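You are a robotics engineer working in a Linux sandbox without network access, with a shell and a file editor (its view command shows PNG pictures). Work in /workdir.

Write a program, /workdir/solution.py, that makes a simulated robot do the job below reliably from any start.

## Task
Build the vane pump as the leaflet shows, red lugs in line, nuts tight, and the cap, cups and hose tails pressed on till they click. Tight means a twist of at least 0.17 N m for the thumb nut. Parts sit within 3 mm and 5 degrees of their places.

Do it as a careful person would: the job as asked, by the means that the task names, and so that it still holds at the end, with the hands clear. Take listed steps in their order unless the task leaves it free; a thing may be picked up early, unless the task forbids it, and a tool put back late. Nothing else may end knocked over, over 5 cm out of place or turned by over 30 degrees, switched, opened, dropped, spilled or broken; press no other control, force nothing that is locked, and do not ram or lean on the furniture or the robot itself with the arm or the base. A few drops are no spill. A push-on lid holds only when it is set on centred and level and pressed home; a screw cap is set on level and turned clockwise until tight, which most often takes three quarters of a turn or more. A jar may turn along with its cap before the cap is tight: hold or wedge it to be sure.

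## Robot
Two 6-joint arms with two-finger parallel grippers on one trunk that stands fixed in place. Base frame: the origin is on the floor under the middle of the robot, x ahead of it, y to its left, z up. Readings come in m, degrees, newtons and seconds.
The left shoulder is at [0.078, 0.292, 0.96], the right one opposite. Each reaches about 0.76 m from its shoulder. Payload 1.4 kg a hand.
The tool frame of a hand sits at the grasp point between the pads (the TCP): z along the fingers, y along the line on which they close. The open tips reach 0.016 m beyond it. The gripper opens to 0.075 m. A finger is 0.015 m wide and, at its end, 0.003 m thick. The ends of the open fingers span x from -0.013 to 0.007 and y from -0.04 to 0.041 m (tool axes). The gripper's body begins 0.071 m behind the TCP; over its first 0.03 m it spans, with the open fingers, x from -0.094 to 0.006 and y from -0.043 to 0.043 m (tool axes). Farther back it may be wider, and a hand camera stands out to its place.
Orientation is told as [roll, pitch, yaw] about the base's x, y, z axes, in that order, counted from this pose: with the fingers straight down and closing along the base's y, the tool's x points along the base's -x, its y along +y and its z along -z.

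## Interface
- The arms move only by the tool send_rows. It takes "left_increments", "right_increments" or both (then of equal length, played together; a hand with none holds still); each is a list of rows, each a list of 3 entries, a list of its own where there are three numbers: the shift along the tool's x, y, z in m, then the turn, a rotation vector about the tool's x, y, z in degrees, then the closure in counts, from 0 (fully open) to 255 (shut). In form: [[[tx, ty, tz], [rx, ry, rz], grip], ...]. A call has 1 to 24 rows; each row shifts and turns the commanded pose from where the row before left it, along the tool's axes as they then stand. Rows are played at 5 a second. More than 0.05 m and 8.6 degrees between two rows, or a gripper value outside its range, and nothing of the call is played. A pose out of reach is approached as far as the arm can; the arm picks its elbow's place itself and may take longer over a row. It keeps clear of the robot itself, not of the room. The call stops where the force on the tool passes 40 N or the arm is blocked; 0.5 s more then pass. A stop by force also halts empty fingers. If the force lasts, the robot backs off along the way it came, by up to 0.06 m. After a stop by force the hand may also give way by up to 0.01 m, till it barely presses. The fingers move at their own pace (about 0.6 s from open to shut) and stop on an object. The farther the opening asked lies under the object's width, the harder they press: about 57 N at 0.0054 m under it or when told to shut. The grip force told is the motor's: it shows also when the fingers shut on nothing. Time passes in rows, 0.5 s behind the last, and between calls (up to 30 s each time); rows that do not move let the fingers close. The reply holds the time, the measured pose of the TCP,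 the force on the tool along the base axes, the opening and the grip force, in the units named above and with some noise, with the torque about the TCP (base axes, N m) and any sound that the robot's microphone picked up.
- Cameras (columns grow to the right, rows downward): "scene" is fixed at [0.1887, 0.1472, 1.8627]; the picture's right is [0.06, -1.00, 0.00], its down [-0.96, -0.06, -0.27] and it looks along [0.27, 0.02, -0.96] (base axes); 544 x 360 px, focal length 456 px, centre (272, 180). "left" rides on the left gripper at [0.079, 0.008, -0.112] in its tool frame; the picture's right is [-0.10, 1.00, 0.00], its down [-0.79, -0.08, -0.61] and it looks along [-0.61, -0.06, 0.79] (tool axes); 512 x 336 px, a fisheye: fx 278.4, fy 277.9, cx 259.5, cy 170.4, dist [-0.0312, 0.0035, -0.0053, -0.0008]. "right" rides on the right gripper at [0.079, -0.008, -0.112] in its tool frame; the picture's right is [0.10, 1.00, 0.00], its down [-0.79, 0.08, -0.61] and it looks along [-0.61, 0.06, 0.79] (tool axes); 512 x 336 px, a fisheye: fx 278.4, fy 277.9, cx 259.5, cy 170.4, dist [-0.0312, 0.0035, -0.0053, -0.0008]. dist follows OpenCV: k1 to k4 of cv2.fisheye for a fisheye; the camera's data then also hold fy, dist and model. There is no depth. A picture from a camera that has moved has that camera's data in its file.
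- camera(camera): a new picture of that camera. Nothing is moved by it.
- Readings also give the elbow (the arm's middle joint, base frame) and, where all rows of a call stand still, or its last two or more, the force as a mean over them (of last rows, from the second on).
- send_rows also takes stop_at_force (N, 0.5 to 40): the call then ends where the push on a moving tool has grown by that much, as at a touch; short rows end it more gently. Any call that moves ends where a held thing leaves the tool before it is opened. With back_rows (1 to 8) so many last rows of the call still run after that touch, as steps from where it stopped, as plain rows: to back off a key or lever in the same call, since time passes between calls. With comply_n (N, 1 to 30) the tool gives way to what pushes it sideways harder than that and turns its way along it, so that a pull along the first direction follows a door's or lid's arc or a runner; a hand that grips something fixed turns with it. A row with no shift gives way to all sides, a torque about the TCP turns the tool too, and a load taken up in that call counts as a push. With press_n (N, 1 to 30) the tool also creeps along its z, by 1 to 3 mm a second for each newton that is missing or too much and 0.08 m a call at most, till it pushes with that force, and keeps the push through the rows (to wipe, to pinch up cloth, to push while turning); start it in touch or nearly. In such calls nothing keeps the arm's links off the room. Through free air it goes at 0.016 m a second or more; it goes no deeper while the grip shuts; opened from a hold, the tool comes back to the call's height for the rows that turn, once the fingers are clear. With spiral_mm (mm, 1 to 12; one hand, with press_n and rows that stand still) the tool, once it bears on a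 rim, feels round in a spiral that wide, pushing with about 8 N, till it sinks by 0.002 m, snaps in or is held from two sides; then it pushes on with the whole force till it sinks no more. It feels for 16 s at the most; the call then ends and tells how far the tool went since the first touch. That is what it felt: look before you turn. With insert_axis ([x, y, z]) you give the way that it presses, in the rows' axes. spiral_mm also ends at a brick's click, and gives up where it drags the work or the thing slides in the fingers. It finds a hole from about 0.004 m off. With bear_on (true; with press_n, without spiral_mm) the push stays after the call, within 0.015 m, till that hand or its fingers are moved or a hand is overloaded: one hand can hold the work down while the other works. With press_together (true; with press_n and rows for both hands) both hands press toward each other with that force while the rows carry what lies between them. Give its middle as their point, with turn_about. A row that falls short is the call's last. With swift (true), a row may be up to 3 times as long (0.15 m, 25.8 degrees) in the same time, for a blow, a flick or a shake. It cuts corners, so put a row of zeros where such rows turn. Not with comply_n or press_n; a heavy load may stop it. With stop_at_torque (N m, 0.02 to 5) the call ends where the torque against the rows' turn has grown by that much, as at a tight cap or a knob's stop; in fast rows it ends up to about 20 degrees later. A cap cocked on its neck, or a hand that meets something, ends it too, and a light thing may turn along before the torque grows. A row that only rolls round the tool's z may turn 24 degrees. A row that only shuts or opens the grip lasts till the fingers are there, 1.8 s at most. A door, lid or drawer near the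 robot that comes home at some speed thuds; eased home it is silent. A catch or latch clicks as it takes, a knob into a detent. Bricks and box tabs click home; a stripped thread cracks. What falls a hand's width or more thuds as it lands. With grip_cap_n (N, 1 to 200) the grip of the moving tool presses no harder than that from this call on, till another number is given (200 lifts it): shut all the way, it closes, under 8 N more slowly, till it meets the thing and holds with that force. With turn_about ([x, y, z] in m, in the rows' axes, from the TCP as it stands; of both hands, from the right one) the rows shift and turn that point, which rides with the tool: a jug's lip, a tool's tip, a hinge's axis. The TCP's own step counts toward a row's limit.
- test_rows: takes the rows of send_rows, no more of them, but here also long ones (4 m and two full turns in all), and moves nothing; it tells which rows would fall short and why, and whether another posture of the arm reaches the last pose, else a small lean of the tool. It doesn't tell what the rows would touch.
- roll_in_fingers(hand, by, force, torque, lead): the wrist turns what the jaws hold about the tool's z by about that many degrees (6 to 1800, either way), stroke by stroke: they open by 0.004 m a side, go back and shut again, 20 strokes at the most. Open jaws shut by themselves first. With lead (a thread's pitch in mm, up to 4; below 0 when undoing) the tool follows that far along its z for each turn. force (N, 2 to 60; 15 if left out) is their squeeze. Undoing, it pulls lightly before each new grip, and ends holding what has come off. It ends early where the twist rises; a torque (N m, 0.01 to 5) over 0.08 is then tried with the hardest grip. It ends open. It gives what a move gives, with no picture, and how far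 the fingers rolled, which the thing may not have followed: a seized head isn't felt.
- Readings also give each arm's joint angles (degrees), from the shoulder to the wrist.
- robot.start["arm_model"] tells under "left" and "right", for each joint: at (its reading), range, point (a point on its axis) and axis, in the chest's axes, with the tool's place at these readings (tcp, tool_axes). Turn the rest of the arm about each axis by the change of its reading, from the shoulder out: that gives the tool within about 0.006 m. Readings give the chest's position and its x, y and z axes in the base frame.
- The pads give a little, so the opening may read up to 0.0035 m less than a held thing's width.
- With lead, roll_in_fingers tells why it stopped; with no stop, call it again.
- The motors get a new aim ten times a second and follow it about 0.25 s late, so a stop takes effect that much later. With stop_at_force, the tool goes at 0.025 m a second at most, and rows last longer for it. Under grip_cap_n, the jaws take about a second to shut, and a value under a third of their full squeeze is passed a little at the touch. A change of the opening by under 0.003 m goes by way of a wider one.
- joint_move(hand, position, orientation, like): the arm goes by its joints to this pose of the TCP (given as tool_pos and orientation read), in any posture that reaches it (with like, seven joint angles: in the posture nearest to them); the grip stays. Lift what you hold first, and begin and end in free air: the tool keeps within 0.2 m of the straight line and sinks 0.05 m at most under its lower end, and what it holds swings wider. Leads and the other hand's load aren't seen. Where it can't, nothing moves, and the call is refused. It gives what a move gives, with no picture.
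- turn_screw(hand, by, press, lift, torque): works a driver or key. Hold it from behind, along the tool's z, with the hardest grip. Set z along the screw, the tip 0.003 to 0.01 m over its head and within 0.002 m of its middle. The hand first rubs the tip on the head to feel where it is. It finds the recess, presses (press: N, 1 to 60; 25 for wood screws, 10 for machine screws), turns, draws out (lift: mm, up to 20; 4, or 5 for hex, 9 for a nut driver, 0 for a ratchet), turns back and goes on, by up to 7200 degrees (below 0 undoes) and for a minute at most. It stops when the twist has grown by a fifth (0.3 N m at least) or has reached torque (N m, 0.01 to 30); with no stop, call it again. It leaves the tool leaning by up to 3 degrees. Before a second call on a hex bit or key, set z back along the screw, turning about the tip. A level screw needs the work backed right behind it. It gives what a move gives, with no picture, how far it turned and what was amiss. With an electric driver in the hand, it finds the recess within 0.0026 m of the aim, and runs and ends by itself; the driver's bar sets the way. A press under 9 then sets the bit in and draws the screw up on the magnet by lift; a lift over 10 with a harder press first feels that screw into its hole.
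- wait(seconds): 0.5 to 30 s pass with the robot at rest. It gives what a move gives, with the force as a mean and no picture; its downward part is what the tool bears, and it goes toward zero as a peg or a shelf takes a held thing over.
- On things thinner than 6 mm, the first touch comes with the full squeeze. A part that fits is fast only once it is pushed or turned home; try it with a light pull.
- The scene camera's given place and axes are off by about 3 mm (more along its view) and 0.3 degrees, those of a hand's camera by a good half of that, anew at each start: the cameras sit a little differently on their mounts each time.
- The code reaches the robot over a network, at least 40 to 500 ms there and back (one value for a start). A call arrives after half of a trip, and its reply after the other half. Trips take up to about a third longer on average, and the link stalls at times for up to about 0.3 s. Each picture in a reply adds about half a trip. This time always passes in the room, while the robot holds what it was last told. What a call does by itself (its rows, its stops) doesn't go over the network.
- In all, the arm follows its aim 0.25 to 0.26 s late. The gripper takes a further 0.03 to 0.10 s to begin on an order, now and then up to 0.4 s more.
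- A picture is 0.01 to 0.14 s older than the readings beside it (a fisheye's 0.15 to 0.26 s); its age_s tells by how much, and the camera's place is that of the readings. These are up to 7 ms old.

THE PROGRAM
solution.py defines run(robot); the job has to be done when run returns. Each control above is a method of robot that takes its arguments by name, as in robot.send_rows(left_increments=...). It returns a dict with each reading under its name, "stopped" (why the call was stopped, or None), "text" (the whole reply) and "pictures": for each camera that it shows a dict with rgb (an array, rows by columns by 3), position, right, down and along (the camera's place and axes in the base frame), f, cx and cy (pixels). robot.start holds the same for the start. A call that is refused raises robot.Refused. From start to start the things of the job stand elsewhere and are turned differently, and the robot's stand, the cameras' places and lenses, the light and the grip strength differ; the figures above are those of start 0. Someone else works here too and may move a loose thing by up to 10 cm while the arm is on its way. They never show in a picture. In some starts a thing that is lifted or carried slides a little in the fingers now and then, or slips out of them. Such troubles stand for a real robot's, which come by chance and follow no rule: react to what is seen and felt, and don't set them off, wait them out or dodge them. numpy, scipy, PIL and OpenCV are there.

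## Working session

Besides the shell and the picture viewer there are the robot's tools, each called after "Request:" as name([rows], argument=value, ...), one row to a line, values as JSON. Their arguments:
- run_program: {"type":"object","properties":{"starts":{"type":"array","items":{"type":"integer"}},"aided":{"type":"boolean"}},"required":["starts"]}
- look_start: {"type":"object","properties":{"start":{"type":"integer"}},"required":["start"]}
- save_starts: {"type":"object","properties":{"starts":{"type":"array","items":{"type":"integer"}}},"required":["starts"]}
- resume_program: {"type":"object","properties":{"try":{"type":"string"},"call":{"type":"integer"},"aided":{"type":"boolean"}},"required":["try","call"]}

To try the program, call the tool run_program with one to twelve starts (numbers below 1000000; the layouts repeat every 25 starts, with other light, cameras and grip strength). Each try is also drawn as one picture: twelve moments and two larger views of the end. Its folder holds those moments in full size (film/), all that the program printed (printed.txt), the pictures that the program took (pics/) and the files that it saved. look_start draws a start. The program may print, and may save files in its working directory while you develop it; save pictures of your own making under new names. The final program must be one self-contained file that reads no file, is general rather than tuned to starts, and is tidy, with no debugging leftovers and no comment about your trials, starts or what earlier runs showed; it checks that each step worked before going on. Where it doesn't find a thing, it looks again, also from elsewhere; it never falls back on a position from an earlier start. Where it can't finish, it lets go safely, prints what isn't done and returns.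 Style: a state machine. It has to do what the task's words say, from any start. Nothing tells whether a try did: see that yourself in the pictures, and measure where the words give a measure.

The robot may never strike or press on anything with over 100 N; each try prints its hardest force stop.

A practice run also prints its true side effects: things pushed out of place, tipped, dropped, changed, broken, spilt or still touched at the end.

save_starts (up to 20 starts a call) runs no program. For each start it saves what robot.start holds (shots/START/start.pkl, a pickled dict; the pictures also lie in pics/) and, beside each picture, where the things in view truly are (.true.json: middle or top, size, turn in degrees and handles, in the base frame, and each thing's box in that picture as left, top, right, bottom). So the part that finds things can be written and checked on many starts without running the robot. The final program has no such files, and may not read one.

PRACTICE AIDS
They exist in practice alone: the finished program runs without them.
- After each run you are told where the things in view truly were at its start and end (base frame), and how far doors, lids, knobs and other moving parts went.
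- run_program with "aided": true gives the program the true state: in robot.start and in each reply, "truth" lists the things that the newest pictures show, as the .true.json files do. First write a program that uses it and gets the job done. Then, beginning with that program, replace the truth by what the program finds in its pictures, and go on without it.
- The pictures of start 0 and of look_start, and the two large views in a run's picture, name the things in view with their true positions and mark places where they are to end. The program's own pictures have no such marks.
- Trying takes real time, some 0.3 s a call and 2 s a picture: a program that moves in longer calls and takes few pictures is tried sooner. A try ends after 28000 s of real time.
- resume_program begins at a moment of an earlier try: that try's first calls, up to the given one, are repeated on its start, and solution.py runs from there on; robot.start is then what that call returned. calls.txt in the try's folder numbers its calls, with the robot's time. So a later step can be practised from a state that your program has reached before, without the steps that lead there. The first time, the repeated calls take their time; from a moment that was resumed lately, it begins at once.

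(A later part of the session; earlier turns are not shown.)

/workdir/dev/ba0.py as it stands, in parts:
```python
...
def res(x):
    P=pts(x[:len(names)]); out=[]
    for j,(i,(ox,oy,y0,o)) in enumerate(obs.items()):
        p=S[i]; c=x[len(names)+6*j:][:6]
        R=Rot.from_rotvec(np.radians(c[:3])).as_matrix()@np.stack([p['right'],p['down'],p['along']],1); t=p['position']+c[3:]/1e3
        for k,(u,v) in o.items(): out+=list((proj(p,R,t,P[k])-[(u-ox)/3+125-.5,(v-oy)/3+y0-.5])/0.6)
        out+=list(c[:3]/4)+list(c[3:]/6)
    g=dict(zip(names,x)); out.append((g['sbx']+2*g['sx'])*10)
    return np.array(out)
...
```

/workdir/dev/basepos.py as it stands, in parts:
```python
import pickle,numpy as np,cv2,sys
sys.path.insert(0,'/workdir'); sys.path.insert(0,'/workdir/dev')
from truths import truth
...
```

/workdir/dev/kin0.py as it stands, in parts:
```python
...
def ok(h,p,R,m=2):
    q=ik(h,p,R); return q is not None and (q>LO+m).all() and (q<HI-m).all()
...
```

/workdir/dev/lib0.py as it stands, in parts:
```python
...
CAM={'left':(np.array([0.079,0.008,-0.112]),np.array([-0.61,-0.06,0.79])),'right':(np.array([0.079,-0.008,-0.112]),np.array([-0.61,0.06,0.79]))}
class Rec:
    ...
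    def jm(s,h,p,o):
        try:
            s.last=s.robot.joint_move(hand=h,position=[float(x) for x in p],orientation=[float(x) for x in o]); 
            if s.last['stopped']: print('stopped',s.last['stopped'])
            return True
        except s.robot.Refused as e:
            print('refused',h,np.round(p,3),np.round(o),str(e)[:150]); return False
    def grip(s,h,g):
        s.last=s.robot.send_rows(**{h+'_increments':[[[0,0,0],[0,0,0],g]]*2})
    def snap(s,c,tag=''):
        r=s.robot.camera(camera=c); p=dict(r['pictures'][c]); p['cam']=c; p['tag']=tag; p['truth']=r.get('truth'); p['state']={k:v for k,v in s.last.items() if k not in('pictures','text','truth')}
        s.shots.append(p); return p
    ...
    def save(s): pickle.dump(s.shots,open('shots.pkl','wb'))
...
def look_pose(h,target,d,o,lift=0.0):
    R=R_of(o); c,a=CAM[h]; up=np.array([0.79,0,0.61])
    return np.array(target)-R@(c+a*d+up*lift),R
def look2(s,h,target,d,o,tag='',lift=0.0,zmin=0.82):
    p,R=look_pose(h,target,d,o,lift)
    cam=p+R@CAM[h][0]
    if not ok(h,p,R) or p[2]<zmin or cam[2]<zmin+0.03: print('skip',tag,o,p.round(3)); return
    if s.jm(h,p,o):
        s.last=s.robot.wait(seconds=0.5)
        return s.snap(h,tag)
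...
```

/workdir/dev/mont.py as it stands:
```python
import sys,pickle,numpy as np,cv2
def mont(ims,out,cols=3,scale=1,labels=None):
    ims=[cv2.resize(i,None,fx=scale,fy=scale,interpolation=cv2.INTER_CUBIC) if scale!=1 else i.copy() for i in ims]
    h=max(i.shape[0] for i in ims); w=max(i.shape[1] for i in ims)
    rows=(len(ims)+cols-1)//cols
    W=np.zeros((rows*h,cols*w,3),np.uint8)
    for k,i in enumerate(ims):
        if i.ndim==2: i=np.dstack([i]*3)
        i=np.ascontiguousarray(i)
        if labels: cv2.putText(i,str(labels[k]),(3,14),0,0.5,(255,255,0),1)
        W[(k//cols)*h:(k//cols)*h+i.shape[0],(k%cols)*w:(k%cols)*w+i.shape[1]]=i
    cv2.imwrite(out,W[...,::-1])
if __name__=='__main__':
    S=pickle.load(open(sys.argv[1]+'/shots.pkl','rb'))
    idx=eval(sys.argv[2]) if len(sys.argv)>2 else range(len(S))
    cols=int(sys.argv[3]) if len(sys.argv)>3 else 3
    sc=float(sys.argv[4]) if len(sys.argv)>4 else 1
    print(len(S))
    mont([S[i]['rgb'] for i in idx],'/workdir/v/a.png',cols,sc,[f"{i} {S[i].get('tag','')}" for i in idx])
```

```bash
cd /workdir; cat > src/00_head.py <<'E'
"""Builds the vane pump of the leaflet with two arms, guided by the hand cameras."""
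import copy
import math

import cv2
import numpy as np
from scipy.spatial.transform import Rotation

MM = 0.001
TABLE = 0.74
UP = np.array([0.0, 0.0, 1.0])
E
cat > src/10_geo.py <<'E'


# ---------------------------------------------------------------- poses

def turn(axis, degrees):
    """Rotation matrix about a named axis."""
    c, s = math.cos(math.radians(degrees)), math.sin(math.radians(degrees))
    i, j = {"x": (1, 2), "y": (2, 0), "z": (0, 1)}[axis]
    R = np.eye(3)
    R[i, i], R[i, j], R[j, i], R[j, j] = c, -s, s, c
    return R


def from_rotvec(radians):
    return Rotation.from_rotvec(radians).as_matrix()


def to_rotvec(R):
    return Rotation.from_matrix(R).as_rotvec()


def pose(position=(0, 0, 0), R=None):
    T = np.eye(4)
    T[:3, 3] = position
    if R is not None:
        T[:3, :3] = R
    return T


def inverse(T):
    return pose(-T[:3, :3].T @ T[:3, 3], T[:3, :3].T)


def carry(T, points):
    return np.asarray(points, float) @ T[:3, :3].T + T[:3, 3]


def shifted(T, step):
    return pose(T[:3, 3] + step, T[:3, :3])


def turned_about(T, R, point):
    return pose(point + R @ (T[:3, 3] - point), R @ T[:3, :3])


def unit(v):
    return v / np.maximum(np.linalg.norm(v, axis=-1, keepdims=True), 1e-12)


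def wrap(degrees, period=360.0):
    return (degrees + period / 2) % period - period / 2


def heading(v):
    return math.degrees(math.atan2(v[1], v[0]))


def flat(degrees):
    """Level unit vector with this heading."""
    return turn("z", degrees)[:, 0]


def angle_between(a, b):
    return math.degrees(math.acos(np.clip(unit(a) @ unit(b), -1, 1)))


def swing(a, b):
    """Smallest rotation that takes direction a to direction b."""
    return from_rotvec(unit(np.cross(a, b)) * math.radians(angle_between(a, b)))


# ---------------------------------------------------------------- shapes

class Shape:
    """Upright cylinders and prisms, given in mm, with sample points along their edges."""

    def __init__(self, spacing=2.0):
        self.spacing = spacing
        self.rounds, self.prisms, self.edges = [], [], []

    def circle(self, x, y, r, z, weight=1.0, dark=0):
        """dark: 1 where the inside is the darker side, -1 where the outside is."""
        count = max(10, int(2 * math.pi * round(r) / self.spacing))
        a = np.arange(count) * 2 * math.pi / count
        out = np.stack([np.cos(a), np.sin(a), 0 * a], 1)
        self.edges.append(((out * r + [x, y, z]) * MM, np.cross(UP, out), -out * dark, np.full(count, weight)))
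        return self

    def line(self, a, b, weight=1.0, dark=(0, 0, 0)):
        a, b = np.array(a, float), np.array(b, float)
        count = max(2, int(np.linalg.norm(b - a) / self.spacing + 0.01))
        t = (np.arange(count)[:, None] + 0.5) / count
        self.edges.append(((a + t * (b - a)) * MM, np.tile(unit(b - a), (count, 1)),
                           np.tile(np.array(dark, float), (count, 1)), np.full(count, weight)))
        return self

    def outline(self, corners, z, weight=1.0, dark=0):
        """corners run anticlockwise."""
        for a, b in zip(corners, corners[1:] + corners[:1]):
            inward = unit(np.array([a[1] - b[1], b[0] - a[0], 0.0]))
            self.line((*a, z), (*b, z), weight, inward * dark)
        return self

    def cylinder(self, x, y, r, z0, z1, top=1.0, side=1.0, foot=1.0, bore=None):
        """top, side and foot weigh its edges; bore is (x, y, r) of a hole that one can see through."""
        self.rounds.append((x * MM, y * MM, r * MM, z0 * MM, z1 * MM, side, bore and [v * MM for v in bore]))
        for z, weight in ((z1, top), (z0, foot)):
            if weight:
                self.circle(x, y, r, z, weight)
        return self

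    def prism(self, corners, z0, z1, top=1.0, side=1.0, foot=1.0):
        self.prisms.append((np.array(corners, float) * MM, z0 * MM, z1 * MM))
        for z, weight in ((z1, top), (z0, foot)):
            if weight:
                self.outline(corners, z, weight)
        for corner in corners if side else ():
            self.line((*corner, z0), (*corner, z1), side)
        return self

    def samples(self, eye):
        """Edge points, their directions, darker sides and weights, with the outlines seen from eye."""
        edges = list(self.edges)
        for x, y, r, z0, z1, weight, _ in self.rounds:
            if not weight:
                continue
            distance = math.hypot(eye[0] - x, eye[1] - y)
            count = max(1, int((z1 - z0) / (self.spacing * MM) + 0.01))
            z = z0 + (np.arange(count) + 0.5) / count * (z1 - z0)
            for sign in (-1, 1):
                a = math.atan2(eye[1] - y, eye[0] - x) + sign * math.acos(min(1.0, r / max(distance, 1e-9)))
                points = np.stack([0 * z + x + r * math.cos(a), 0 * z + y + r * math.sin(a), z], 1)
                edges.append((points, np.tile(UP, (count, 1)), np.zeros((count, 3)), np.full(count, weight)))
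        return [np.concatenate(column) for column in zip(*edges)]

    def spans(self, start, step, grow):
        """For each solid, the range of t in which start + t * step is inside it."""
        step = np.where(np.abs(step) < 1e-9, 1e-9, step)

        def between(z0, z1):
            a, b = (z0 - grow - start[:, 2]) / step[:, 2], (z1 + grow - start[:, 2]) / step[:, 2]
            return np.minimum(a, b), np.maximum(a, b)

        def within(x, y, r):
            ox, oy = start[:, 0] - x, start[:, 1] - y
            a = step[:, 0] ** 2 + step[:, 1] ** 2
            b = (ox * step[:, 0] + oy * step[:, 1]) / a
            square = b * b - (ox * ox + oy * oy - r * r) / a
            root = np.where(square > 0, np.sqrt(np.abs(square)), -1e6)
            return -b - root, -b + root

        for x, y, r, z0, z1, _, bore in self.rounds:
            (a, b), (c, d) = between(z0, z1), within(x, y, r + grow)
            enter, leave = np.maximum(a, c), np.minimum(b, d)
            if bore:
                c, d = within(bore[0], bore[1], bore[2] - grow)
                yield enter, np.minimum(leave, c)
                yield np.maximum(enter, d), leave
            else:
                yield enter, leave
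        for corners, z0, z1 in self.prisms:
            enter, leave = between(z0, z1)
            for a, b in zip(corners, np.roll(corners, -1, 0)):
                out = unit(np.array([b[1] - a[1], a[0] - b[0]]))
                rate = step[:, :2] @ out
                t = (grow - (start[:, :2] - a) @ out) / np.where(np.abs(rate) < 1e-12, 1e-12, rate)
                enter = np.where(rate < 0, np.maximum(enter, t), enter)
                leave = np.where(rate < 0, leave, np.minimum(leave, t))
            yield enter, leave

    def hides(self, points, eye, grow=-0.1 * MM, skip=0.0):
        """Which points lie behind this shape as seen from eye, leaving out the first skip metres."""
        step = eye - points
        first = skip / np.linalg.norm(step, axis=1)
        hidden = np.zeros(len(points), bool)
        for enter, leave in self.spans(points, step, grow):
            hidden |= np.maximum(enter, first) < np.minimum(leave, 1)
        return hidden


def rectangle(x0, x1, y0, y1):
    return [(x0, y0), (x1, y0), (x1, y1), (x0, y1)]


# ---------------------------------------------------------------- pictures

class Picture:
    """A camera's picture; eye is the camera's pose (right, down, along) as best known."""

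    def __init__(self, data):
        self.rgb = np.ascontiguousarray(data["rgb"])
        self.size = self.rgb.shape[:2]
        self.focal = np.array([data["f"], data.get("fy", data["f"])])
        self.centre = np.array([data["cx"], data["cy"]]) - 0.5
        self.dist = np.asarray(data["dist"], float) if data.get("model") == "fisheye" else None
        axes = np.stack([data["right"], data["down"], data["along"]], 1)
        self.eye = pose(data["position"], Rotation.from_matrix(axes).as_matrix())
        lit = cv2.morphologyEx((self.rgb.max(2) > 2).astype(np.uint8), cv2.MORPH_CLOSE, np.ones((9, 9)))
        self.free = cv2.erode(lit, np.ones((7, 7)), borderValue=0) > 0
        logs = np.log(cv2.GaussianBlur(self.rgb.astype(np.float32), (0, 0), 0.6) + 14)
        self.tones = np.dstack([logs @ np.float32([0.3, 0.5, 0.2]), logs[..., 0] - logs[..., 2],
                                2 * logs[..., 1] - logs[..., 0] - logs[..., 2]])

    def bent(self, angle):
        return angle * (1 + sum(k * angle ** (2 * i + 2) for i, k in enumerate(self.dist)))

    def pixels(self, local):
        """Pixels of points given in the camera's axes."""
        if self.dist is None:
            return self.centre + self.focal * local[..., :2] / np.maximum(local[..., 2:], 1e-6)
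        r = np.maximum(np.hypot(local[..., 0], local[..., 1]), 1e-12)
        angle = np.arctan2(r, local[..., 2])
        radius = self.bent(np.minimum(angle, 1.3)) + np.maximum(angle - 1.3, 0)
        return self.centre + self.focal * local[..., :2] * (radius / r)[..., None]

    def project(self, points):
        return self.pixels(carry(inverse(self.eye), points))

    def rays(self, pixels):
        """Directions of sight through these pixels, in the base frame."""
        xy = (np.asarray(pixels, float) - self.centre) / self.focal
        r = np.maximum(np.linalg.norm(xy, axis=-1, keepdims=True), 1e-9)
        angle = np.arctan(r) if self.dist is None else r.copy()
        for _ in range(0 if self.dist is None else 8):
            angle += r - self.bent(angle)
        return np.concatenate([xy / r * np.sin(angle), np.cos(angle)], -1) @ self.eye[:3, :3].T

    def on_level(self, pixels, z):
        rays = self.rays(pixels)
        return self.eye[:3, 3] + rays * (z - self.eye[2, 3]) / np.minimum(rays[..., 2:], -1e-3)

    def shows(self, pixels):
        x, y = np.round(pixels[..., 0]).astype(int), np.round(pixels[..., 1]).astype(int)
        inside = (x >= 0) & (y >= 0) & (x < self.size[1]) & (y < self.size[0])
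        return inside & self.free[np.clip(y, 0, self.size[0] - 1), np.clip(x, 0, self.size[1] - 1)]


def read(image, pixels):
    """Values of an image between its pixels; pixels is an array of rows of (x, y)."""
    return cv2.remap(image, np.ascontiguousarray(pixels, np.float32), None, cv2.INTER_CUBIC,
                     borderMode=cv2.BORDER_REPLICATE)


def edge_offsets(picture, pixels, normals, dark, reach):
    """Colour steps across each edge point: their offsets in pixels and their strengths."""
    s = np.arange(-reach - 1, reach + 1.01, 0.5)
    along = normals[:, ::-1] * [-1, 1]
    line = pixels[:, None] + s[:, None] * normals[:, None]
    tones = sum(read(picture.tones, line + k * along[:, None]) for k in (-1, 0, 1)) / 3
    slope = tones[:, 2:] - tones[:, :-2]
    strength = np.linalg.norm(slope, axis=2)
    strength = np.where(slope[..., 0] * dark[:, None] > 0, 0, strength)
    a, b, c = strength[:, :-2], strength[:, 1:-1], strength[:, 2:]
    peak = (b >= a) & (b > c)
    offsets = s[2:-2] + np.where(peak, 0.25 * (a - c) / np.minimum(a - 2 * b + c, -1e-9), 0)
    return offsets, np.where(peak, b, 0)
E
cat > dev/load.py <<'E'
import glob,sys,types
def load(upto='99'):
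    m=types.ModuleType('sol'); sys.modules['sol']=m
    for f in sorted(glob.glob('/workdir/src/*.py')):
        if f.split('/')[-1][:2]<=upto: exec(compile(open(f).read(),f,'exec'),m.__dict__)
    return m
load()
E
cat > dev/ba.py <<'E'
"""bundle adjustment of shape parameters on edges"""
import sys; sys.path.insert(0,'/workdir/dev')
import load; from sol import *
from mont import mont
import pickle
def twist(T,d,c): return shifted(turned_about(T,from_rotvec(np.radians(d[:3])),c),d[3:]*MM)
def geom(pic,eye,sh):
    P,D,K,W=sh.samples(eye[:3,3]); L=carry(inverse(eye),P); return P,D,K,W,pic.pixels(L)
def match(pic,eye,sh,reach,sig):
    P,D,K,W,uv=geom(pic,eye,sh); I=inverse(eye)
    t=pic.pixels(carry(I,P+D*1e-4))-uv; n=unit(t)[:,::-1]*[1,-1]
    dark=np.sign(((pic.pixels(carry(I,P+K*1e-4))-uv)*n).sum(1))
    vis=~sh.hides(P,eye[:3,3])&pic.shows(uv)&~sh.hides(P,eye[:3,3],0.8*MM,8*MM)
    off,st=edge_offsets(pic,uv,n,dark,reach)
    sc=np.minimum(st,0.15)*np.exp(-.5*(off/sig)**2); k=sc.argmax(1); i=np.arange(len(k))
    o=off[i,k]; s=st[i,k]
    w=W*vis*np.clip((s-0.015)/0.06,0,1)/(1+(o/(sig*0.6))**2)
    return uv+o[:,None]*n,n,w,vis,o
def ba(pics,eyes,make,par,free,sched=((5,3),(4,2),(3,1.5),(2,1),(2,0.8),(2,0.7),(2,0.7)),prior=(5,20)):
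    par=dict(par); eyes=list(eyes); nf=len(free)
    for it,(reach,sig) in enumerate(sched):
        H=np.zeros((nf+6*len(pics),)*2); g=np.zeros(len(H)); sh=make(par); rms=[]
        shs=[make({**par,k:par[k]+1e-3}) for k in free]
        for j,(pic,eye) in enumerate(zip(pics,eyes)):
            tgt,n,w,vis,o=match(pic,eye,sh,reach,sig); uv=geom(pic,eye,sh)[4]
            J=[]
            for s2 in shs:
                u2=geom(pic,eye,s2)[4]
                J.append(((u2-uv)*n).sum(1)/1e-3 if len(u2)==len(uv) and it>0 else 0*o)
            for k in range(6):
                d=np.zeros(6); d[k]=1e-3
                J.append(((geom(pic,twist(eye,d,eye[:3,3]),sh)[4]-uv)*n).sum(1)/1e-3)
            J=np.array(J).T; idx=np.r_[0:nf,nf+6*j:nf+6*j+6]
            H[np.ix_(idx,idx)]+=J.T@(J*w[:,None])/0.25; g[idx]+=J.T@(w*o)/0.25
            rms.append(np.sqrt((w*o*o).sum()/w.sum()))
        H+=np.diag(np.r_[np.full(nf,1/9.),np.tile([1/prior[0]**2]*3+[1/prior[1]**2]*3,len(pics))])
        d=np.linalg.solve(H,g)
        for i,k in enumerate(free): par[k]+=d[i]
        eyes=[twist(e,d[nf+6*j:][:6],e[:3,3]) for j,e in enumerate(eyes)]
    sd=np.sqrt(np.diag(np.linalg.inv(H)))
    print(' '.join('%s=%.2f(%.2f)'%(k,par[k],sd[i]) for i,k in enumerate(free))); print('rms',np.round(rms,2))
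    return par,eyes
def draw(pic,eye,sh,k=3,box=None,size=None):
    P,D,K,W,uv=geom(pic,eye,sh); vis=~sh.hides(P,eye[:3,3])&pic.shows(uv)
    im=cv2.resize(pic.rgb,None,fx=k,fy=k,interpolation=cv2.INTER_CUBIC)
    for u in uv[vis]: cv2.circle(im,(int((u[0]+.5)*k*16),int((u[1]+.5)*k*16)),12,(0,255,0),-1,cv2.LINE_AA,4)
    if size:
        c=uv.mean(0); x=int(np.clip(c[0]-size[0]/2,0,512-size[0])); y=int(np.clip(c[1]-size[1]/2,0,336-size[1])); im=im[y*k:(y+size[1])*k,x*k:(x+size[0])*k]
    return im
def openmask(pic,h):
    pl=np.array([(188,116),(198,122),(186,252),(260,244),(263,278),(318,282),(319,132),(335,129),(432,240),(400,336),(100,336),(76,240),(150,168)])
    if h=='left': pl=pl*[-1,1]+[521,0]
    m=np.zeros(pic.size,np.uint8); cv2.fillPoly(m,[pl.astype(np.int32)],1); pic.free&=m==0
def coarse(pic,eye,sh,R=20):
    P,D,K,W,uv=geom(pic,eye,sh); I=inverse(eye)
    n=unit(pic.pixels(carry(I,P+D*1e-4))-uv)[:,::-1]*[1,-1]; vis=~sh.hides(P,eye[:3,3])
    gx=cv2.Sobel(pic.tones,-1,1,0)/4; gy=cv2.Sobel(pic.tones,-1,0,1)/4
    best=(-1,)
    for dx in range(-R,R+1):
        for dy in range(-R,R+1):
            u=uv[vis]+[dx,dy]; ok=pic.shows(u); u=np.round(u[ok]).astype(int); m=n[vis][ok]
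            s=np.minimum(np.linalg.norm(gx[u[:,1],u[:,0]]*m[:,:1]+gy[u[:,1],u[:,0]]*m[:,1:],axis=1),0.2).sum()
            if s>best[0]: best=(s,dx,dy)
    c=uv[vis].mean(0); pic.eye=eye
    return turned_about(eye,swing(pic.rays(c+best[1:]),pic.rays(c)),eye[:3,3])
E
cat > dev/ba_base.py <<'E'
from ba import *
def make(g):
    s=Shape(2.5)
    x0,x1,y1,c=g['x0'],g['x1'],g['y1'],8
    s.prism([(x0+3,-y1+3),(x1-3,-y1+3),(x1-3,y1-3),(x0+3,y1-3)],0,g['zp'],0,0,0)
    for z in (g['zp'],0):
      for a,b in (((x0,-100),(x0,100)),((x1,-100),(x1,100)),((-55,y1),(45,y1)),((-55,-y1),(45,-y1))): s.line((*a,z),(*b,z))
    s.prisms[-1]=(np.array(rectangle(x0,x1,-y1,y1))*MM,0,g['zp']*MM)
    s.cylinder(0,0,50,g['zp'],g['zh'],side=0)
    for sg in (1,-1):
        s.circle(g['px'],sg*g['py'],g['pr'],g['zp'],dark=1)
        s.circle(g['R']/2,sg*g['R']*.866025,g['dr'],g['zh'],dark=1)
        s.cylinder(g['fx'],sg*g['py'],g['fr0'],g['zp'],g['fz0'],side=0)
        s.cylinder(g['fx'],sg*g['py'],g['fr1'],g['fz0'],g['fz1'],side=0)
        s.cylinder(g['fx'],sg*g['py'],g['fr2'],g['fz1'],g['fz2'],foot=0)
        s.outline(rectangle(g['lx0'],g['lx1'],sg*g['py']-g['lw'],sg*g['py']+g['lw']),g['zp'])
    for a in (0,120,240): s.cylinder(*(flat(a)[:2]*g['Rs']),g['sr'],g['zh'],g['zs'],foot=0)
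    e=g['ecc']; q=g['sq']
    s.prism(rectangle(e-q,e+q,-q,q),g['zh'],g['zq'])
    s.cylinder(e,0,g['shr'],g['zq'],g['zsh'],foot=0)
    s.prism(rectangle(g['lug'],-49.5,-g['lugw'],g['lugw']),g['zp'],g['lugz'])
    return s
par=dict(x0=-65,x1=55,y1=110,zp=20.3,zh=53.2,px=-37.6,py=87,pr=4.7,R=41,Rs=41,dr=4.2,fx=14.2,fr0=18.2,fz0=25,fr1=13.1,fz1=31.6,fr2=3.7,fz2=55.2,lx0=-62.2,lx1=-50.7,lw=12.2,sr=2.8,zs=100.3,ecc=-3.5,sq=5.1,zq=82,shr=4.8,zsh=107.7,lug=-55.2,lugw=5.2,lugz=53)
if __name__=='__main__':
    S=pickle.load(open('/workdir/runs/006_start5/shots.pkl','rb'))[1:]
    B=pose([0.4514,-0.0544,TABLE],turn('z',-0.5)); pics=[Picture(s) for s in S]
    for p in pics: openmask(p,'right')
    read_eyes=[inverse(B)@p.eye for p in pics]
    eyes=[coarse(p,turned_about(e,from_rotvec(np.radians([.6,-1,1.8])),e[:3,3]),make(par),14) for p,e in zip(pics,read_eyes)]
    par,eyes=ba(pics,eyes,make,par,[],((6,4),(5,3),(4,2)))
    par,eyes=ba(pics,eyes,make,par,list(par),((5,3),(5,3),(4,2),(4,2),(3,1.5),(2,1),(2,0.8),(2,0.7),(2,0.7)))
    for e,r in zip(eyes,read_eyes): print(np.degrees(to_rotvec(e[:3,:3]@r[:3,:3].T)).round(2),((e-r)[:3,3]/MM).round(1))
    mont([draw(pics[i],eyes[i],make(par),3,size=(270,215)) for i in (2,4,8,10)],'/workdir/v/a.png',2)
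E
cd dev; time python3 ba_base.py
```

```text
rms [0.79 0.8  0.8  0.89 0.87 0.99 0.96 0.87 0.88 0.88 0.89]
x0=-62.85(0.04) x1=55.92(0.05) y1=110.28(0.05) zp=15.94(0.10) zh=48.70(0.11) px=-35.86(0.07) py=84.50(0.04) pr=4.46(0.05) R=39.84(0.06) Rs=39.91(0.03) dr=3.19(0.04) fx=14.02(0.04) fr0=18.11(0.04) fz0=19.63(0.15) fr1=13.27(0.03) fz1=26.90(0.14) fr2=3.55(0.03) fz2=49.51(0.17) lx0=-59.99(0.05) lx1=-48.18(0.05) lw=12.56(0.05) sr=2.45(0.02) zs=94.33(0.14) ecc=-3.29(0.04) sq=5.00(0.03) zq=75.05(0.20) shr=4.53(0.03) zsh=101.04(0.16) lug=-53.21(0.06) lugw=5.79(0.04) lugz=47.47(0.20)
rms [0.29 0.28 0.31 0.35 0.37 0.33 0.32 0.3  0.3  0.32 0.29]
[ 0.6  -1.54  1.82] [  4.6   1.7 -14.5]
[ 0.54 -1.52  1.77] [  3.7   0.5 -13.1]
[ 0.6  -1.41  1.68] [  1.5  -4.9 -11.6]
[ 0.5  -1.29  1.73] [ -3.1  -5.2 -10.1]
[ 0.77 -1.19  1.94] [  5.4   4.9 -12.8]
[ 0.82 -1.58  1.9 ] [  0.9   9.5 -11.7]
[ 0.99 -1.19  1.8 ] [ -2.7   9.8 -10.7]
[ 0.8  -1.2   1.62] [-5.4  8.  -9.3]
[ 0.39 -0.15  1.97] [ -3.7   9.4 -12.8]
[ 1.12 -2.43  1.64] [ -3.4  -4.7 -14.7]
[ 0.19 -1.13  1.56] [ 6.4  1.  -9.7]
real	0m8.779s
user	0m12.642s
sys	0m0.231s
```

View /workdir/v/a.png

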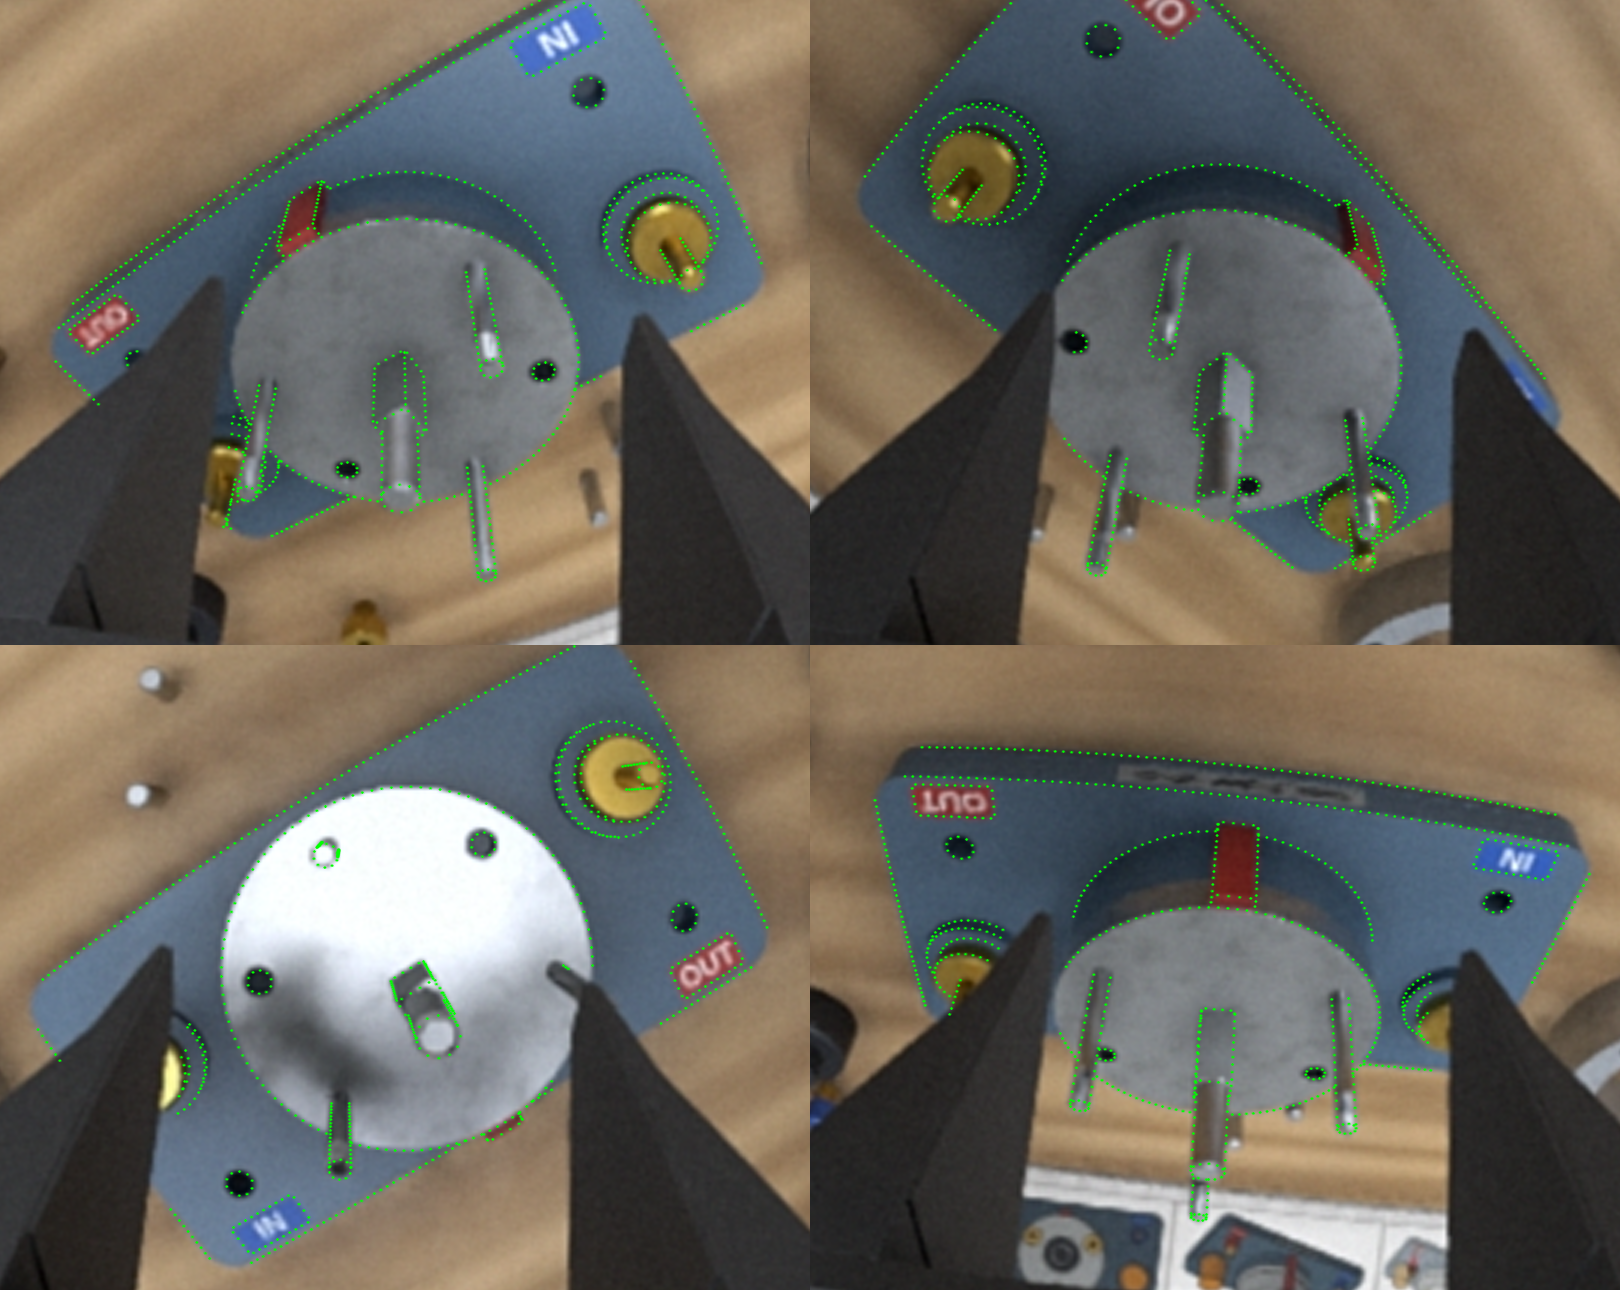

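```bash
cd /workdir; python3 - <<'E'
import pickle,numpy as np
for s in (3,5,7,12,14,18):
    p=pickle.load(open(f'shots/{s}/start.pkl','rb'))['pictures']['scene']; print(s,p['position'],p['along'],p['f'])
def bp(s,pts,z):
    p=pickle.load(open(f'shots/{s}/start.pkl','rb'))['pictures']['scene']
    for u,v in pts:
        d=p['along']+p['right']*(u-p['cx'])/p['f']+p['down']*(v-p['cy'])/p['f']
        print(s,(p['position']+d*(z-p['position'][2])/d[2]).round(3))
for z in (0.87,0.893):
    bp(0,[(139,313),(530,337)],z); bp(23,[(106,257),(470,272)],z); bp(3,[(306,249)],z)
print('table'); bp(0,[(500,27),(519,276),(0,247)],.74); bp(23,[(500,0),(500,242)],.74); bp(19,[(505,28),(503,312)],.74);bp(1,[(467,99),(449,310)],.74); bp(4,[(477,58),(465,266)],.74)
E
cat > solution.py <<'E'
import sys; sys.path.insert(0,'/workdir/dev')
from lib0 import *
def run(robot):
    r=Rec(robot)
    r.jm('right',[0.3,-0.3,1.0],[0,0,0])
    for p,o,g in [([0.45,0.5,0.92],[0,0,0],0),([0.45,0.5,0.92],[0,0,-25],255),([0.45,0.5,0.92],[0,0,70],255),([0.45,0.5,0.92],[0,0,70],0),([0.45,0.5,0.92],[0,0,70],180),([0.45,0.5,0.92],[0,0,-80],100)]:
        r.jm('left',p,o); r.grip('left',g); r.last=robot.wait(seconds=0.6); r.snap('scene'); r.snap('left'); print(r.last['left_gripper_width'])
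    r.save()
E
```

```text
3 [-0.0706  1.1488  1.1448] [ 0.3679 -0.9073 -0.2038] 494.5
5 [0.2362 0.7834 1.4032] [ 0.1404 -0.7896 -0.5974] 392.4
7 [-0.2582  0.7994  1.6594] [ 0.5216 -0.5962 -0.6104] 494.5
12 [-0.01    0.869   1.2638] [ 0.5147 -0.7463 -0.4222] 448.7
14 [-0.0649  0.7941  1.1794] [ 0.5051 -0.7906 -0.3463] 494.5
18 [0.1407 0.8155 1.31  ] [ 0.2037 -0.8533 -0.48  ] 427.1
0 [0.159 0.424 0.87 ]
0 [ 0.162 -0.387  0.87 ]
23 [0.164 0.43  0.87 ]
23 [ 0.175 -0.405  0.87 ]
3 [0.166 0.417 0.87 ]
0 [0.16  0.417 0.893]
0 [ 0.163 -0.375  0.893]
23 [0.165 0.421 0.893]
23 [ 0.176 -0.395  0.893]
3 [0.147 0.478 0.893]
table
0 [ 0.987 -0.447  0.74 ]
0 [ 0.298 -0.443  0.74 ]
0 [0.289 0.822 0.74 ]
23 [ 0.927 -0.554  0.74 ]
23 [ 0.251 -0.541  0.74 ]
19 [ 0.948 -0.44   0.74 ]
19 [ 0.269 -0.448  0.74 ]
1 [ 0.994 -0.503  0.74 ]
1 [ 0.3   -0.497  0.74 ]
4 [ 0.997 -0.593  0.74 ]
4 [ 0.292 -0.595  0.74 ]
```

Request:
run_program(starts=[14], aided=true)

```text
start 14: the program ran to its end; ended at 27 s after 31 calls; force stops 0; side effects: none; picture: runs/008_start14/film.png
truly, at the start (base frame, m): slotted rotor middle [0.619, 0.081, 0.755], turned -173.0 degrees; cylinder ring middle [0.53, 0.211, 0.755], turned -90.0 degrees; end plate middle [0.604, 0.345, 0.75], turned -20.0 degrees; carbon vane middle [0.358, 0.252, 0.763], turned 30.0 degrees; carbon vane middle [0.374, 0.225, 0.763], turned 30.0 degrees; carbon vane middle [0.391, 0.197, 0.763], turned 30.0 degrees; carbon vane middle [0.407, 0.17, 0.763], turned 30.0 degrees; dowel pin middle [0.523, -0.356, 0.758], turned 85.0 degrees; dowel pin middle [0.413, -0.148, 0.754], turned 39.0 degrees; ball bearing middle [0.344, 0.078, 0.744], turned 177.0 degrees; felt filter middle [0.613, -0.119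, 0.753], turned 101.0 degrees; felt filter middle [0.607, -0.012, 0.753], turned -136.0 degrees; thumb nut middle [0.343, -0.065, 0.752], turned 67.0 degrees; thumb nut middle [0.545, -0.254, 0.769], turned -174.0 degrees; thumb nut middle [0.345, -0.386, 0.752], turned 30.0 degrees; blue hose tail middle [0.391, 0.034, 0.761], turned -88.0 degrees
truly, at the end (base frame, m): slotted rotor middle [0.619, 0.081, 0.755], turned -173.0 degrees; cylinder ring middle [0.53, 0.211, 0.755], turned -90.0 degrees; end plate middle [0.604, 0.345, 0.75], turned -20.0 degrees; carbon vane middle [0.358, 0.252, 0.763], turned 30.0 degrees; carbon vane middle [0.374, 0.225, 0.763], turned 30.0 degrees; carbon vane middle [0.391, 0.197, 0.763], turned 30.0 degrees; carbon vane middle [0.407, 0.17, 0.763], turned 30.0 degrees; dowel pin middle [0.413, -0.148, 0.754], turned 39.0 degrees; ball bearing middle [0.344, 0.078, 0.744], turned 177.0 degrees; felt filter middle [0.613, -0.119, 0.753], turned 101.0 degrees; felt filter middle [0.607, -0.012, 0.753], turned -136.0 degrees; thumb nut middle [0.343, -0.065, 0.752], turned 67.0 degrees; thumb nut middle [0.545, -0.254, 0.769], turned -174.0 degrees; thumb nut middle [0.345, -0.386, 0.752], turned 30.0 degrees; blue hose tail middle [0.391, 0.034, 0.761], turned -88.0 degrees; red hose tail middle [0.364, -0.22, 0.761], turned -139.0 degrees
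0.075
0.0
0.0
0.075
0.0222
0.0452
```

```bash
cd /workdir; python3 - <<'E'
import pickle,sys,cv2,numpy as np
sys.path.insert(0,'dev'); from mont import mont; from zoom import zoom
S=pickle.load(open('runs/008_start14/shots.pkl','rb'))
mont([s['rgb'] for s in S[0::2]]+[s['rgb'] for s in S[1::2]],'v/a.png',3,1)
E
```

```text
(no output)
```

View /workdir/v/a.png

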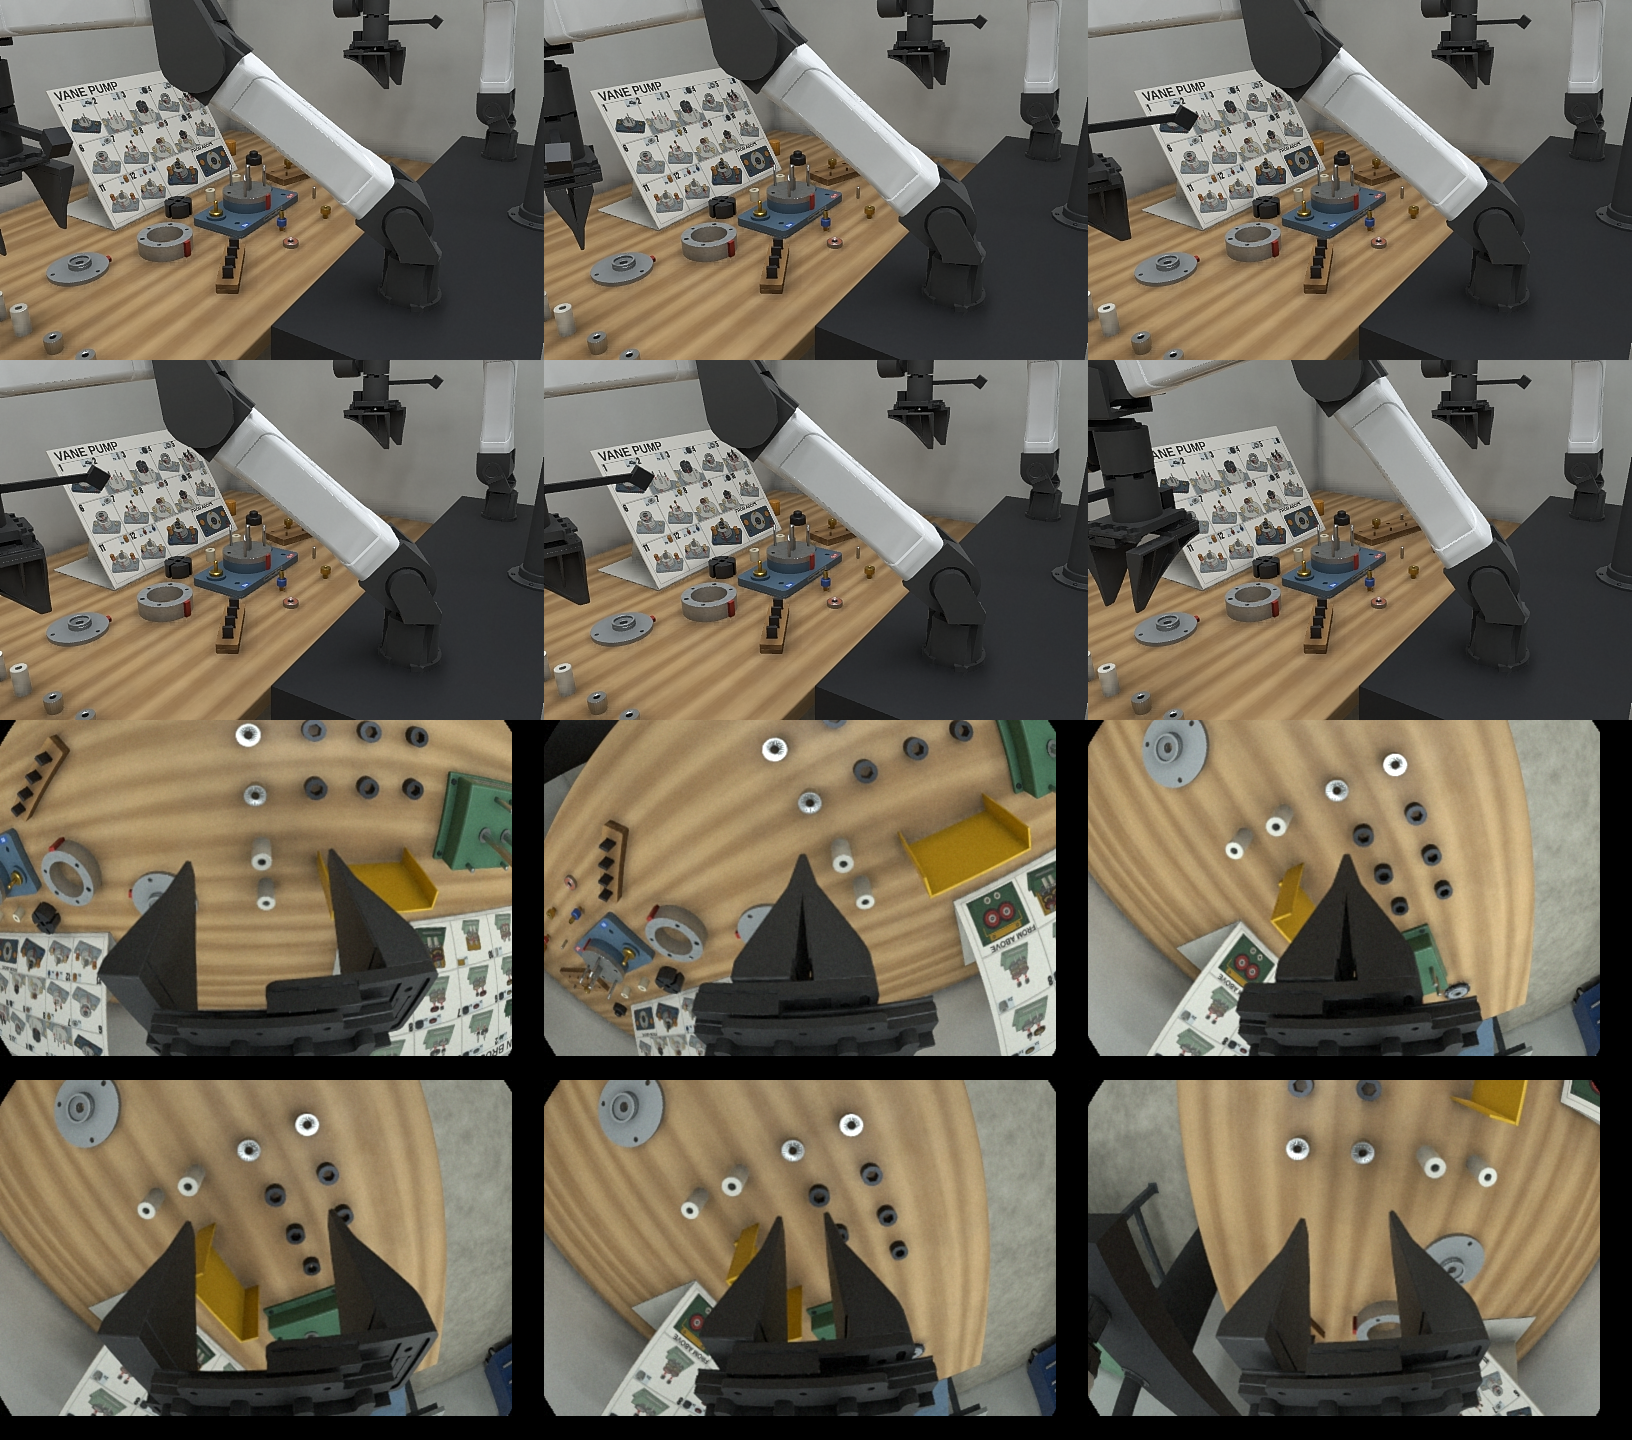

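```bash
cd /workdir; cat >> dev/lib0.py <<'E'
def azim(h,p): return np.degrees(np.arctan2(p[1]-(0.3 if h=='left' else -0.3),p[0]-0.06))
def orient(yaw,pitch): return [0,pitch,yaw]
def add_truth(T,p):
    for t in p['truth'] or []:
        if not any(o['name']==t['name'] and np.hypot(*(np.array(o['centre'])-t['centre'])[:2])<0.004 for o in T): T.append(t)
def survey(r,T):
    for h,s in (('left',1),('right',-1)):
        r.jm(h,[0.27,0.42*s,0.98],[0,0,0]); r.grip(h,255)
    add_truth(T,r.snap('scene','scene'))
    for h,s,ys in (('left',1,(0.40,0.14)),('right',-1,(-0.10,-0.33))):
        for i,y in enumerate(ys):
            row=[(0.27,0.93,0),(0.40,0.93,0),(0.55,0.95,-18)]
            for x,z,pt in (row if i==0 else row[::-1]):
                if r.jm(h,[x,y,z],[0,pt,0]):
                    r.last=r.robot.wait(seconds=0.5); add_truth(T,r.snap(h,'survey'))
        r.jm(h,[0.27,0.42*s,0.98],[0,0,0])
E
cat > solution.py <<'E'
import sys; sys.path.insert(0,'/workdir/dev')
from lib0 import *
def run(robot):
    r=Rec(robot); T=[]
    r.jm('right',[0.3,-0.3,1.0],[0,0,0])
    for p,o,g in [([0.30,0.42,0.95],[0,0,35],255),([0.33,0.45,0.95],[0,0,-50],0),([0.33,0.45,0.95],[0,0,-50],255)]:
        r.jm('left',p,o); r.grip('left',g); r.last=robot.wait(seconds=0.6); r.snap('scene','gripper')
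    survey(r,T)
    for t in T: print(t['name'],t['centre'],t['size'],t['tilt'])
    for h in ('left','right'):
        r.grip(h,0); seen=set()
        for t in sorted(T,key=lambda t:np.hypot(t['centre'][0]-0.3,abs(t['centre'][1])-0.3)):
            c=np.array(t['centre'])
            if (c[1]>0.0)!=(h=='left') or t['name'] in seen: continue
            seen.add(t['name']); c[2]=t['foot_top_z'][1]
            r.jm(h,c*[1,1,0]+[-0.08,0,0.93],[0,-5,azim(h,c)])
            for dy,pt in ((0,-5),(-70,0),(70,0),(0,-22)):
                for d in (0.19,0.21,0.23,0.26):
                    o=[0,pt,azim(h,c)+dy]; p,R=look_pose(h,c,d,o,0.02)
                    near=np.hypot(p[0]-0.5,p[1])<0.13
                    if ok(h,p,R) and p[2]>(0.865 if near else 0.815) and (p+R@CAM[h][0])[0]>0.19: r.look2(h,c,d,o,t['name'],0.02,0.81); break
            r.jm(h,c*[1,1,0]+[-0.08,0,0.93],[0,-5,azim(h,c)])
        r.jm(h,[0.27,0.42*(1 if h=='left' else -1),0.98],[0,0,0])
    r.save(); pickle.dump(T,open('truth.pkl','wb'))
E
```

```text
(no output)
```

Request:
run_program(starts=[14], aided=true)

```text
start 14: the program ran to its end; ended at 156 s after 165 calls; force stops 0; side effects: none; picture: runs/009_start14/film.png
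truly, at the start (base frame, m): slotted rotor middle [0.619, 0.081, 0.755], turned -173.0 degrees; cylinder ring middle [0.53, 0.211, 0.755], turned -90.0 degrees; end plate middle [0.604, 0.345, 0.75], turned -20.0 degrees; carbon vane middle [0.358, 0.252, 0.763], turned 30.0 degrees; carbon vane middle [0.374, 0.225, 0.763], turned 30.0 degrees; carbon vane middle [0.391, 0.197, 0.763], turned 30.0 degrees; carbon vane middle [0.407, 0.17, 0.763], turned 30.0 degrees; dowel pin middle [0.523, -0.356, 0.758], turned 85.0 degrees; dowel pin middle [0.413, -0.148, 0.754], turned 39.0 degrees; ball bearing middle [0.344, 0.078, 0.744], turned 177.0 degrees; felt filter middle [0.613, -0.119, 0.753], turned 101.0 degrees; felt filter middle [0.607, -0.012, 0.753], turned -136.0 degrees; thumb nut middle [0.343, -0.065, 0.752], turned 67.0 degrees; thumb nut middle [0.545, -0.254, 0.769], turned -174.0 degrees; thumb nut middle [0.345, -0.386, 0.752], turned 30.0 degrees; blue hose tail middle [0.391, 0.034, 0.761], turned -88.0 degrees
truly, at the end (base frame, m): slotted rotor middle [0.619, 0.081, 0.755], turned -173.0 degrees; cylinder ring middle [0.53, 0.211, 0.755], turned -90.0 degrees; end plate middle [0.604, 0.345, 0.75], turned -20.0 degrees; carbon vane middle [0.358, 0.252, 0.763], turned 30.0 degrees; carbon vane middle [0.374, 0.225, 0.763], turned 30.0 degrees; carbon vane middle [0.391, 0.197, 0.763], turned 30.0 degrees; carbon vane middle [0.407, 0.17, 0.763], turned 30.0 degrees; dowel pin middle [0.413, -0.148, 0.754], turned 39.0 degrees; ball bearing middle [0.344, 0.078, 0.744], turned 177.0 degrees; felt filter middle [0.613, -0.119, 0.753], turned 101.0 degrees; felt filter middle [0.607, -0.012, 0.753], turned -136.0 degrees; thumb nut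 middle [0.343, -0.065, 0.752], turned 67.0 degrees; thumb nut middle [0.545, -0.254, 0.769], turned -174.0 degrees; thumb nut middle [0.345, -0.386, 0.752], turned 30.0 degrees; blue hose tail middle [0.391, 0.034, 0.761], turned -88.0 degrees; red hose tail middle [0.364, -0.22, 0.761], turned -139.0 degrees
refused right [ 0.55 -0.1   0.95] [  0 -18   0] it found no way there; nothing moved
slotted rotor [0.619, 0.081, 0.755] [0.057, 0.057, 0.03] 0
cylinder ring [0.53, 0.211, 0.755] [0.1, 0.106, 0.03] 0
end plate [0.604, 0.345, 0.75] [0.1, 0.106, 0.02] 0
carbon vane [0.358, 0.252, 0.763] [0.017, 0.005, 0.029] 0
carbon vane [0.374, 0.225, 0.763] [0.017, 0.005, 0.029] 0
carbon vane [0.391, 0.197, 0.763] [0.017, 0.005, 0.029] 0
carbon vane [0.407, 0.17, 0.763] [0.017, 0.005, 0.029] 0
dowel pin [0.523, -0.356, 0.758] [0.008, 0.008, 0.028] 0
dowel pin [0.413, -0.148, 0.754] [0.008, 0.008, 0.028] 0
ball bearing [0.344, 0.078, 0.744] [0.03, 0.03, 0.009] 0
felt filter [0.613, -0.119, 0.753] [0.022, 0.022, 0.026] 0
felt filter [0.607, -0.012, 0.753] [0.022, 0.022, 0.026] 0
thumb nut [0.343, -0.065, 0.752] [0.022, 0.022, 0.024] 0
thumb nut [0.545, -0.254, 0.769] [0.022, 0.022, 0.024] 0
thumb nut [0.345, -0.386, 0.752] [0.022, 0.022, 0.024] 0
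blue hose tail [0.391, 0.034, 0.761] [0.02, 0.02, 0.043] 0
red hose tail [0.364, -0.22, 0.761] [0.02, 0.02, 0.043] 0
refused left [0.539 0.081 0.93 ] [  0.  -5. -21.] it found no way there; nothing moved
refused left [0.539 0.081 0.93 ] [  0.  -5. -21.] it found no way there; nothing moved
refused right [ 0.533 -0.119  0.93 ] [ 0. -5. 18.] it found no way there; nothing moved
refused right [ 0.533 -0.119  0.93 ] [ 0. -5. 18.] it found no way there; nothing moved
```

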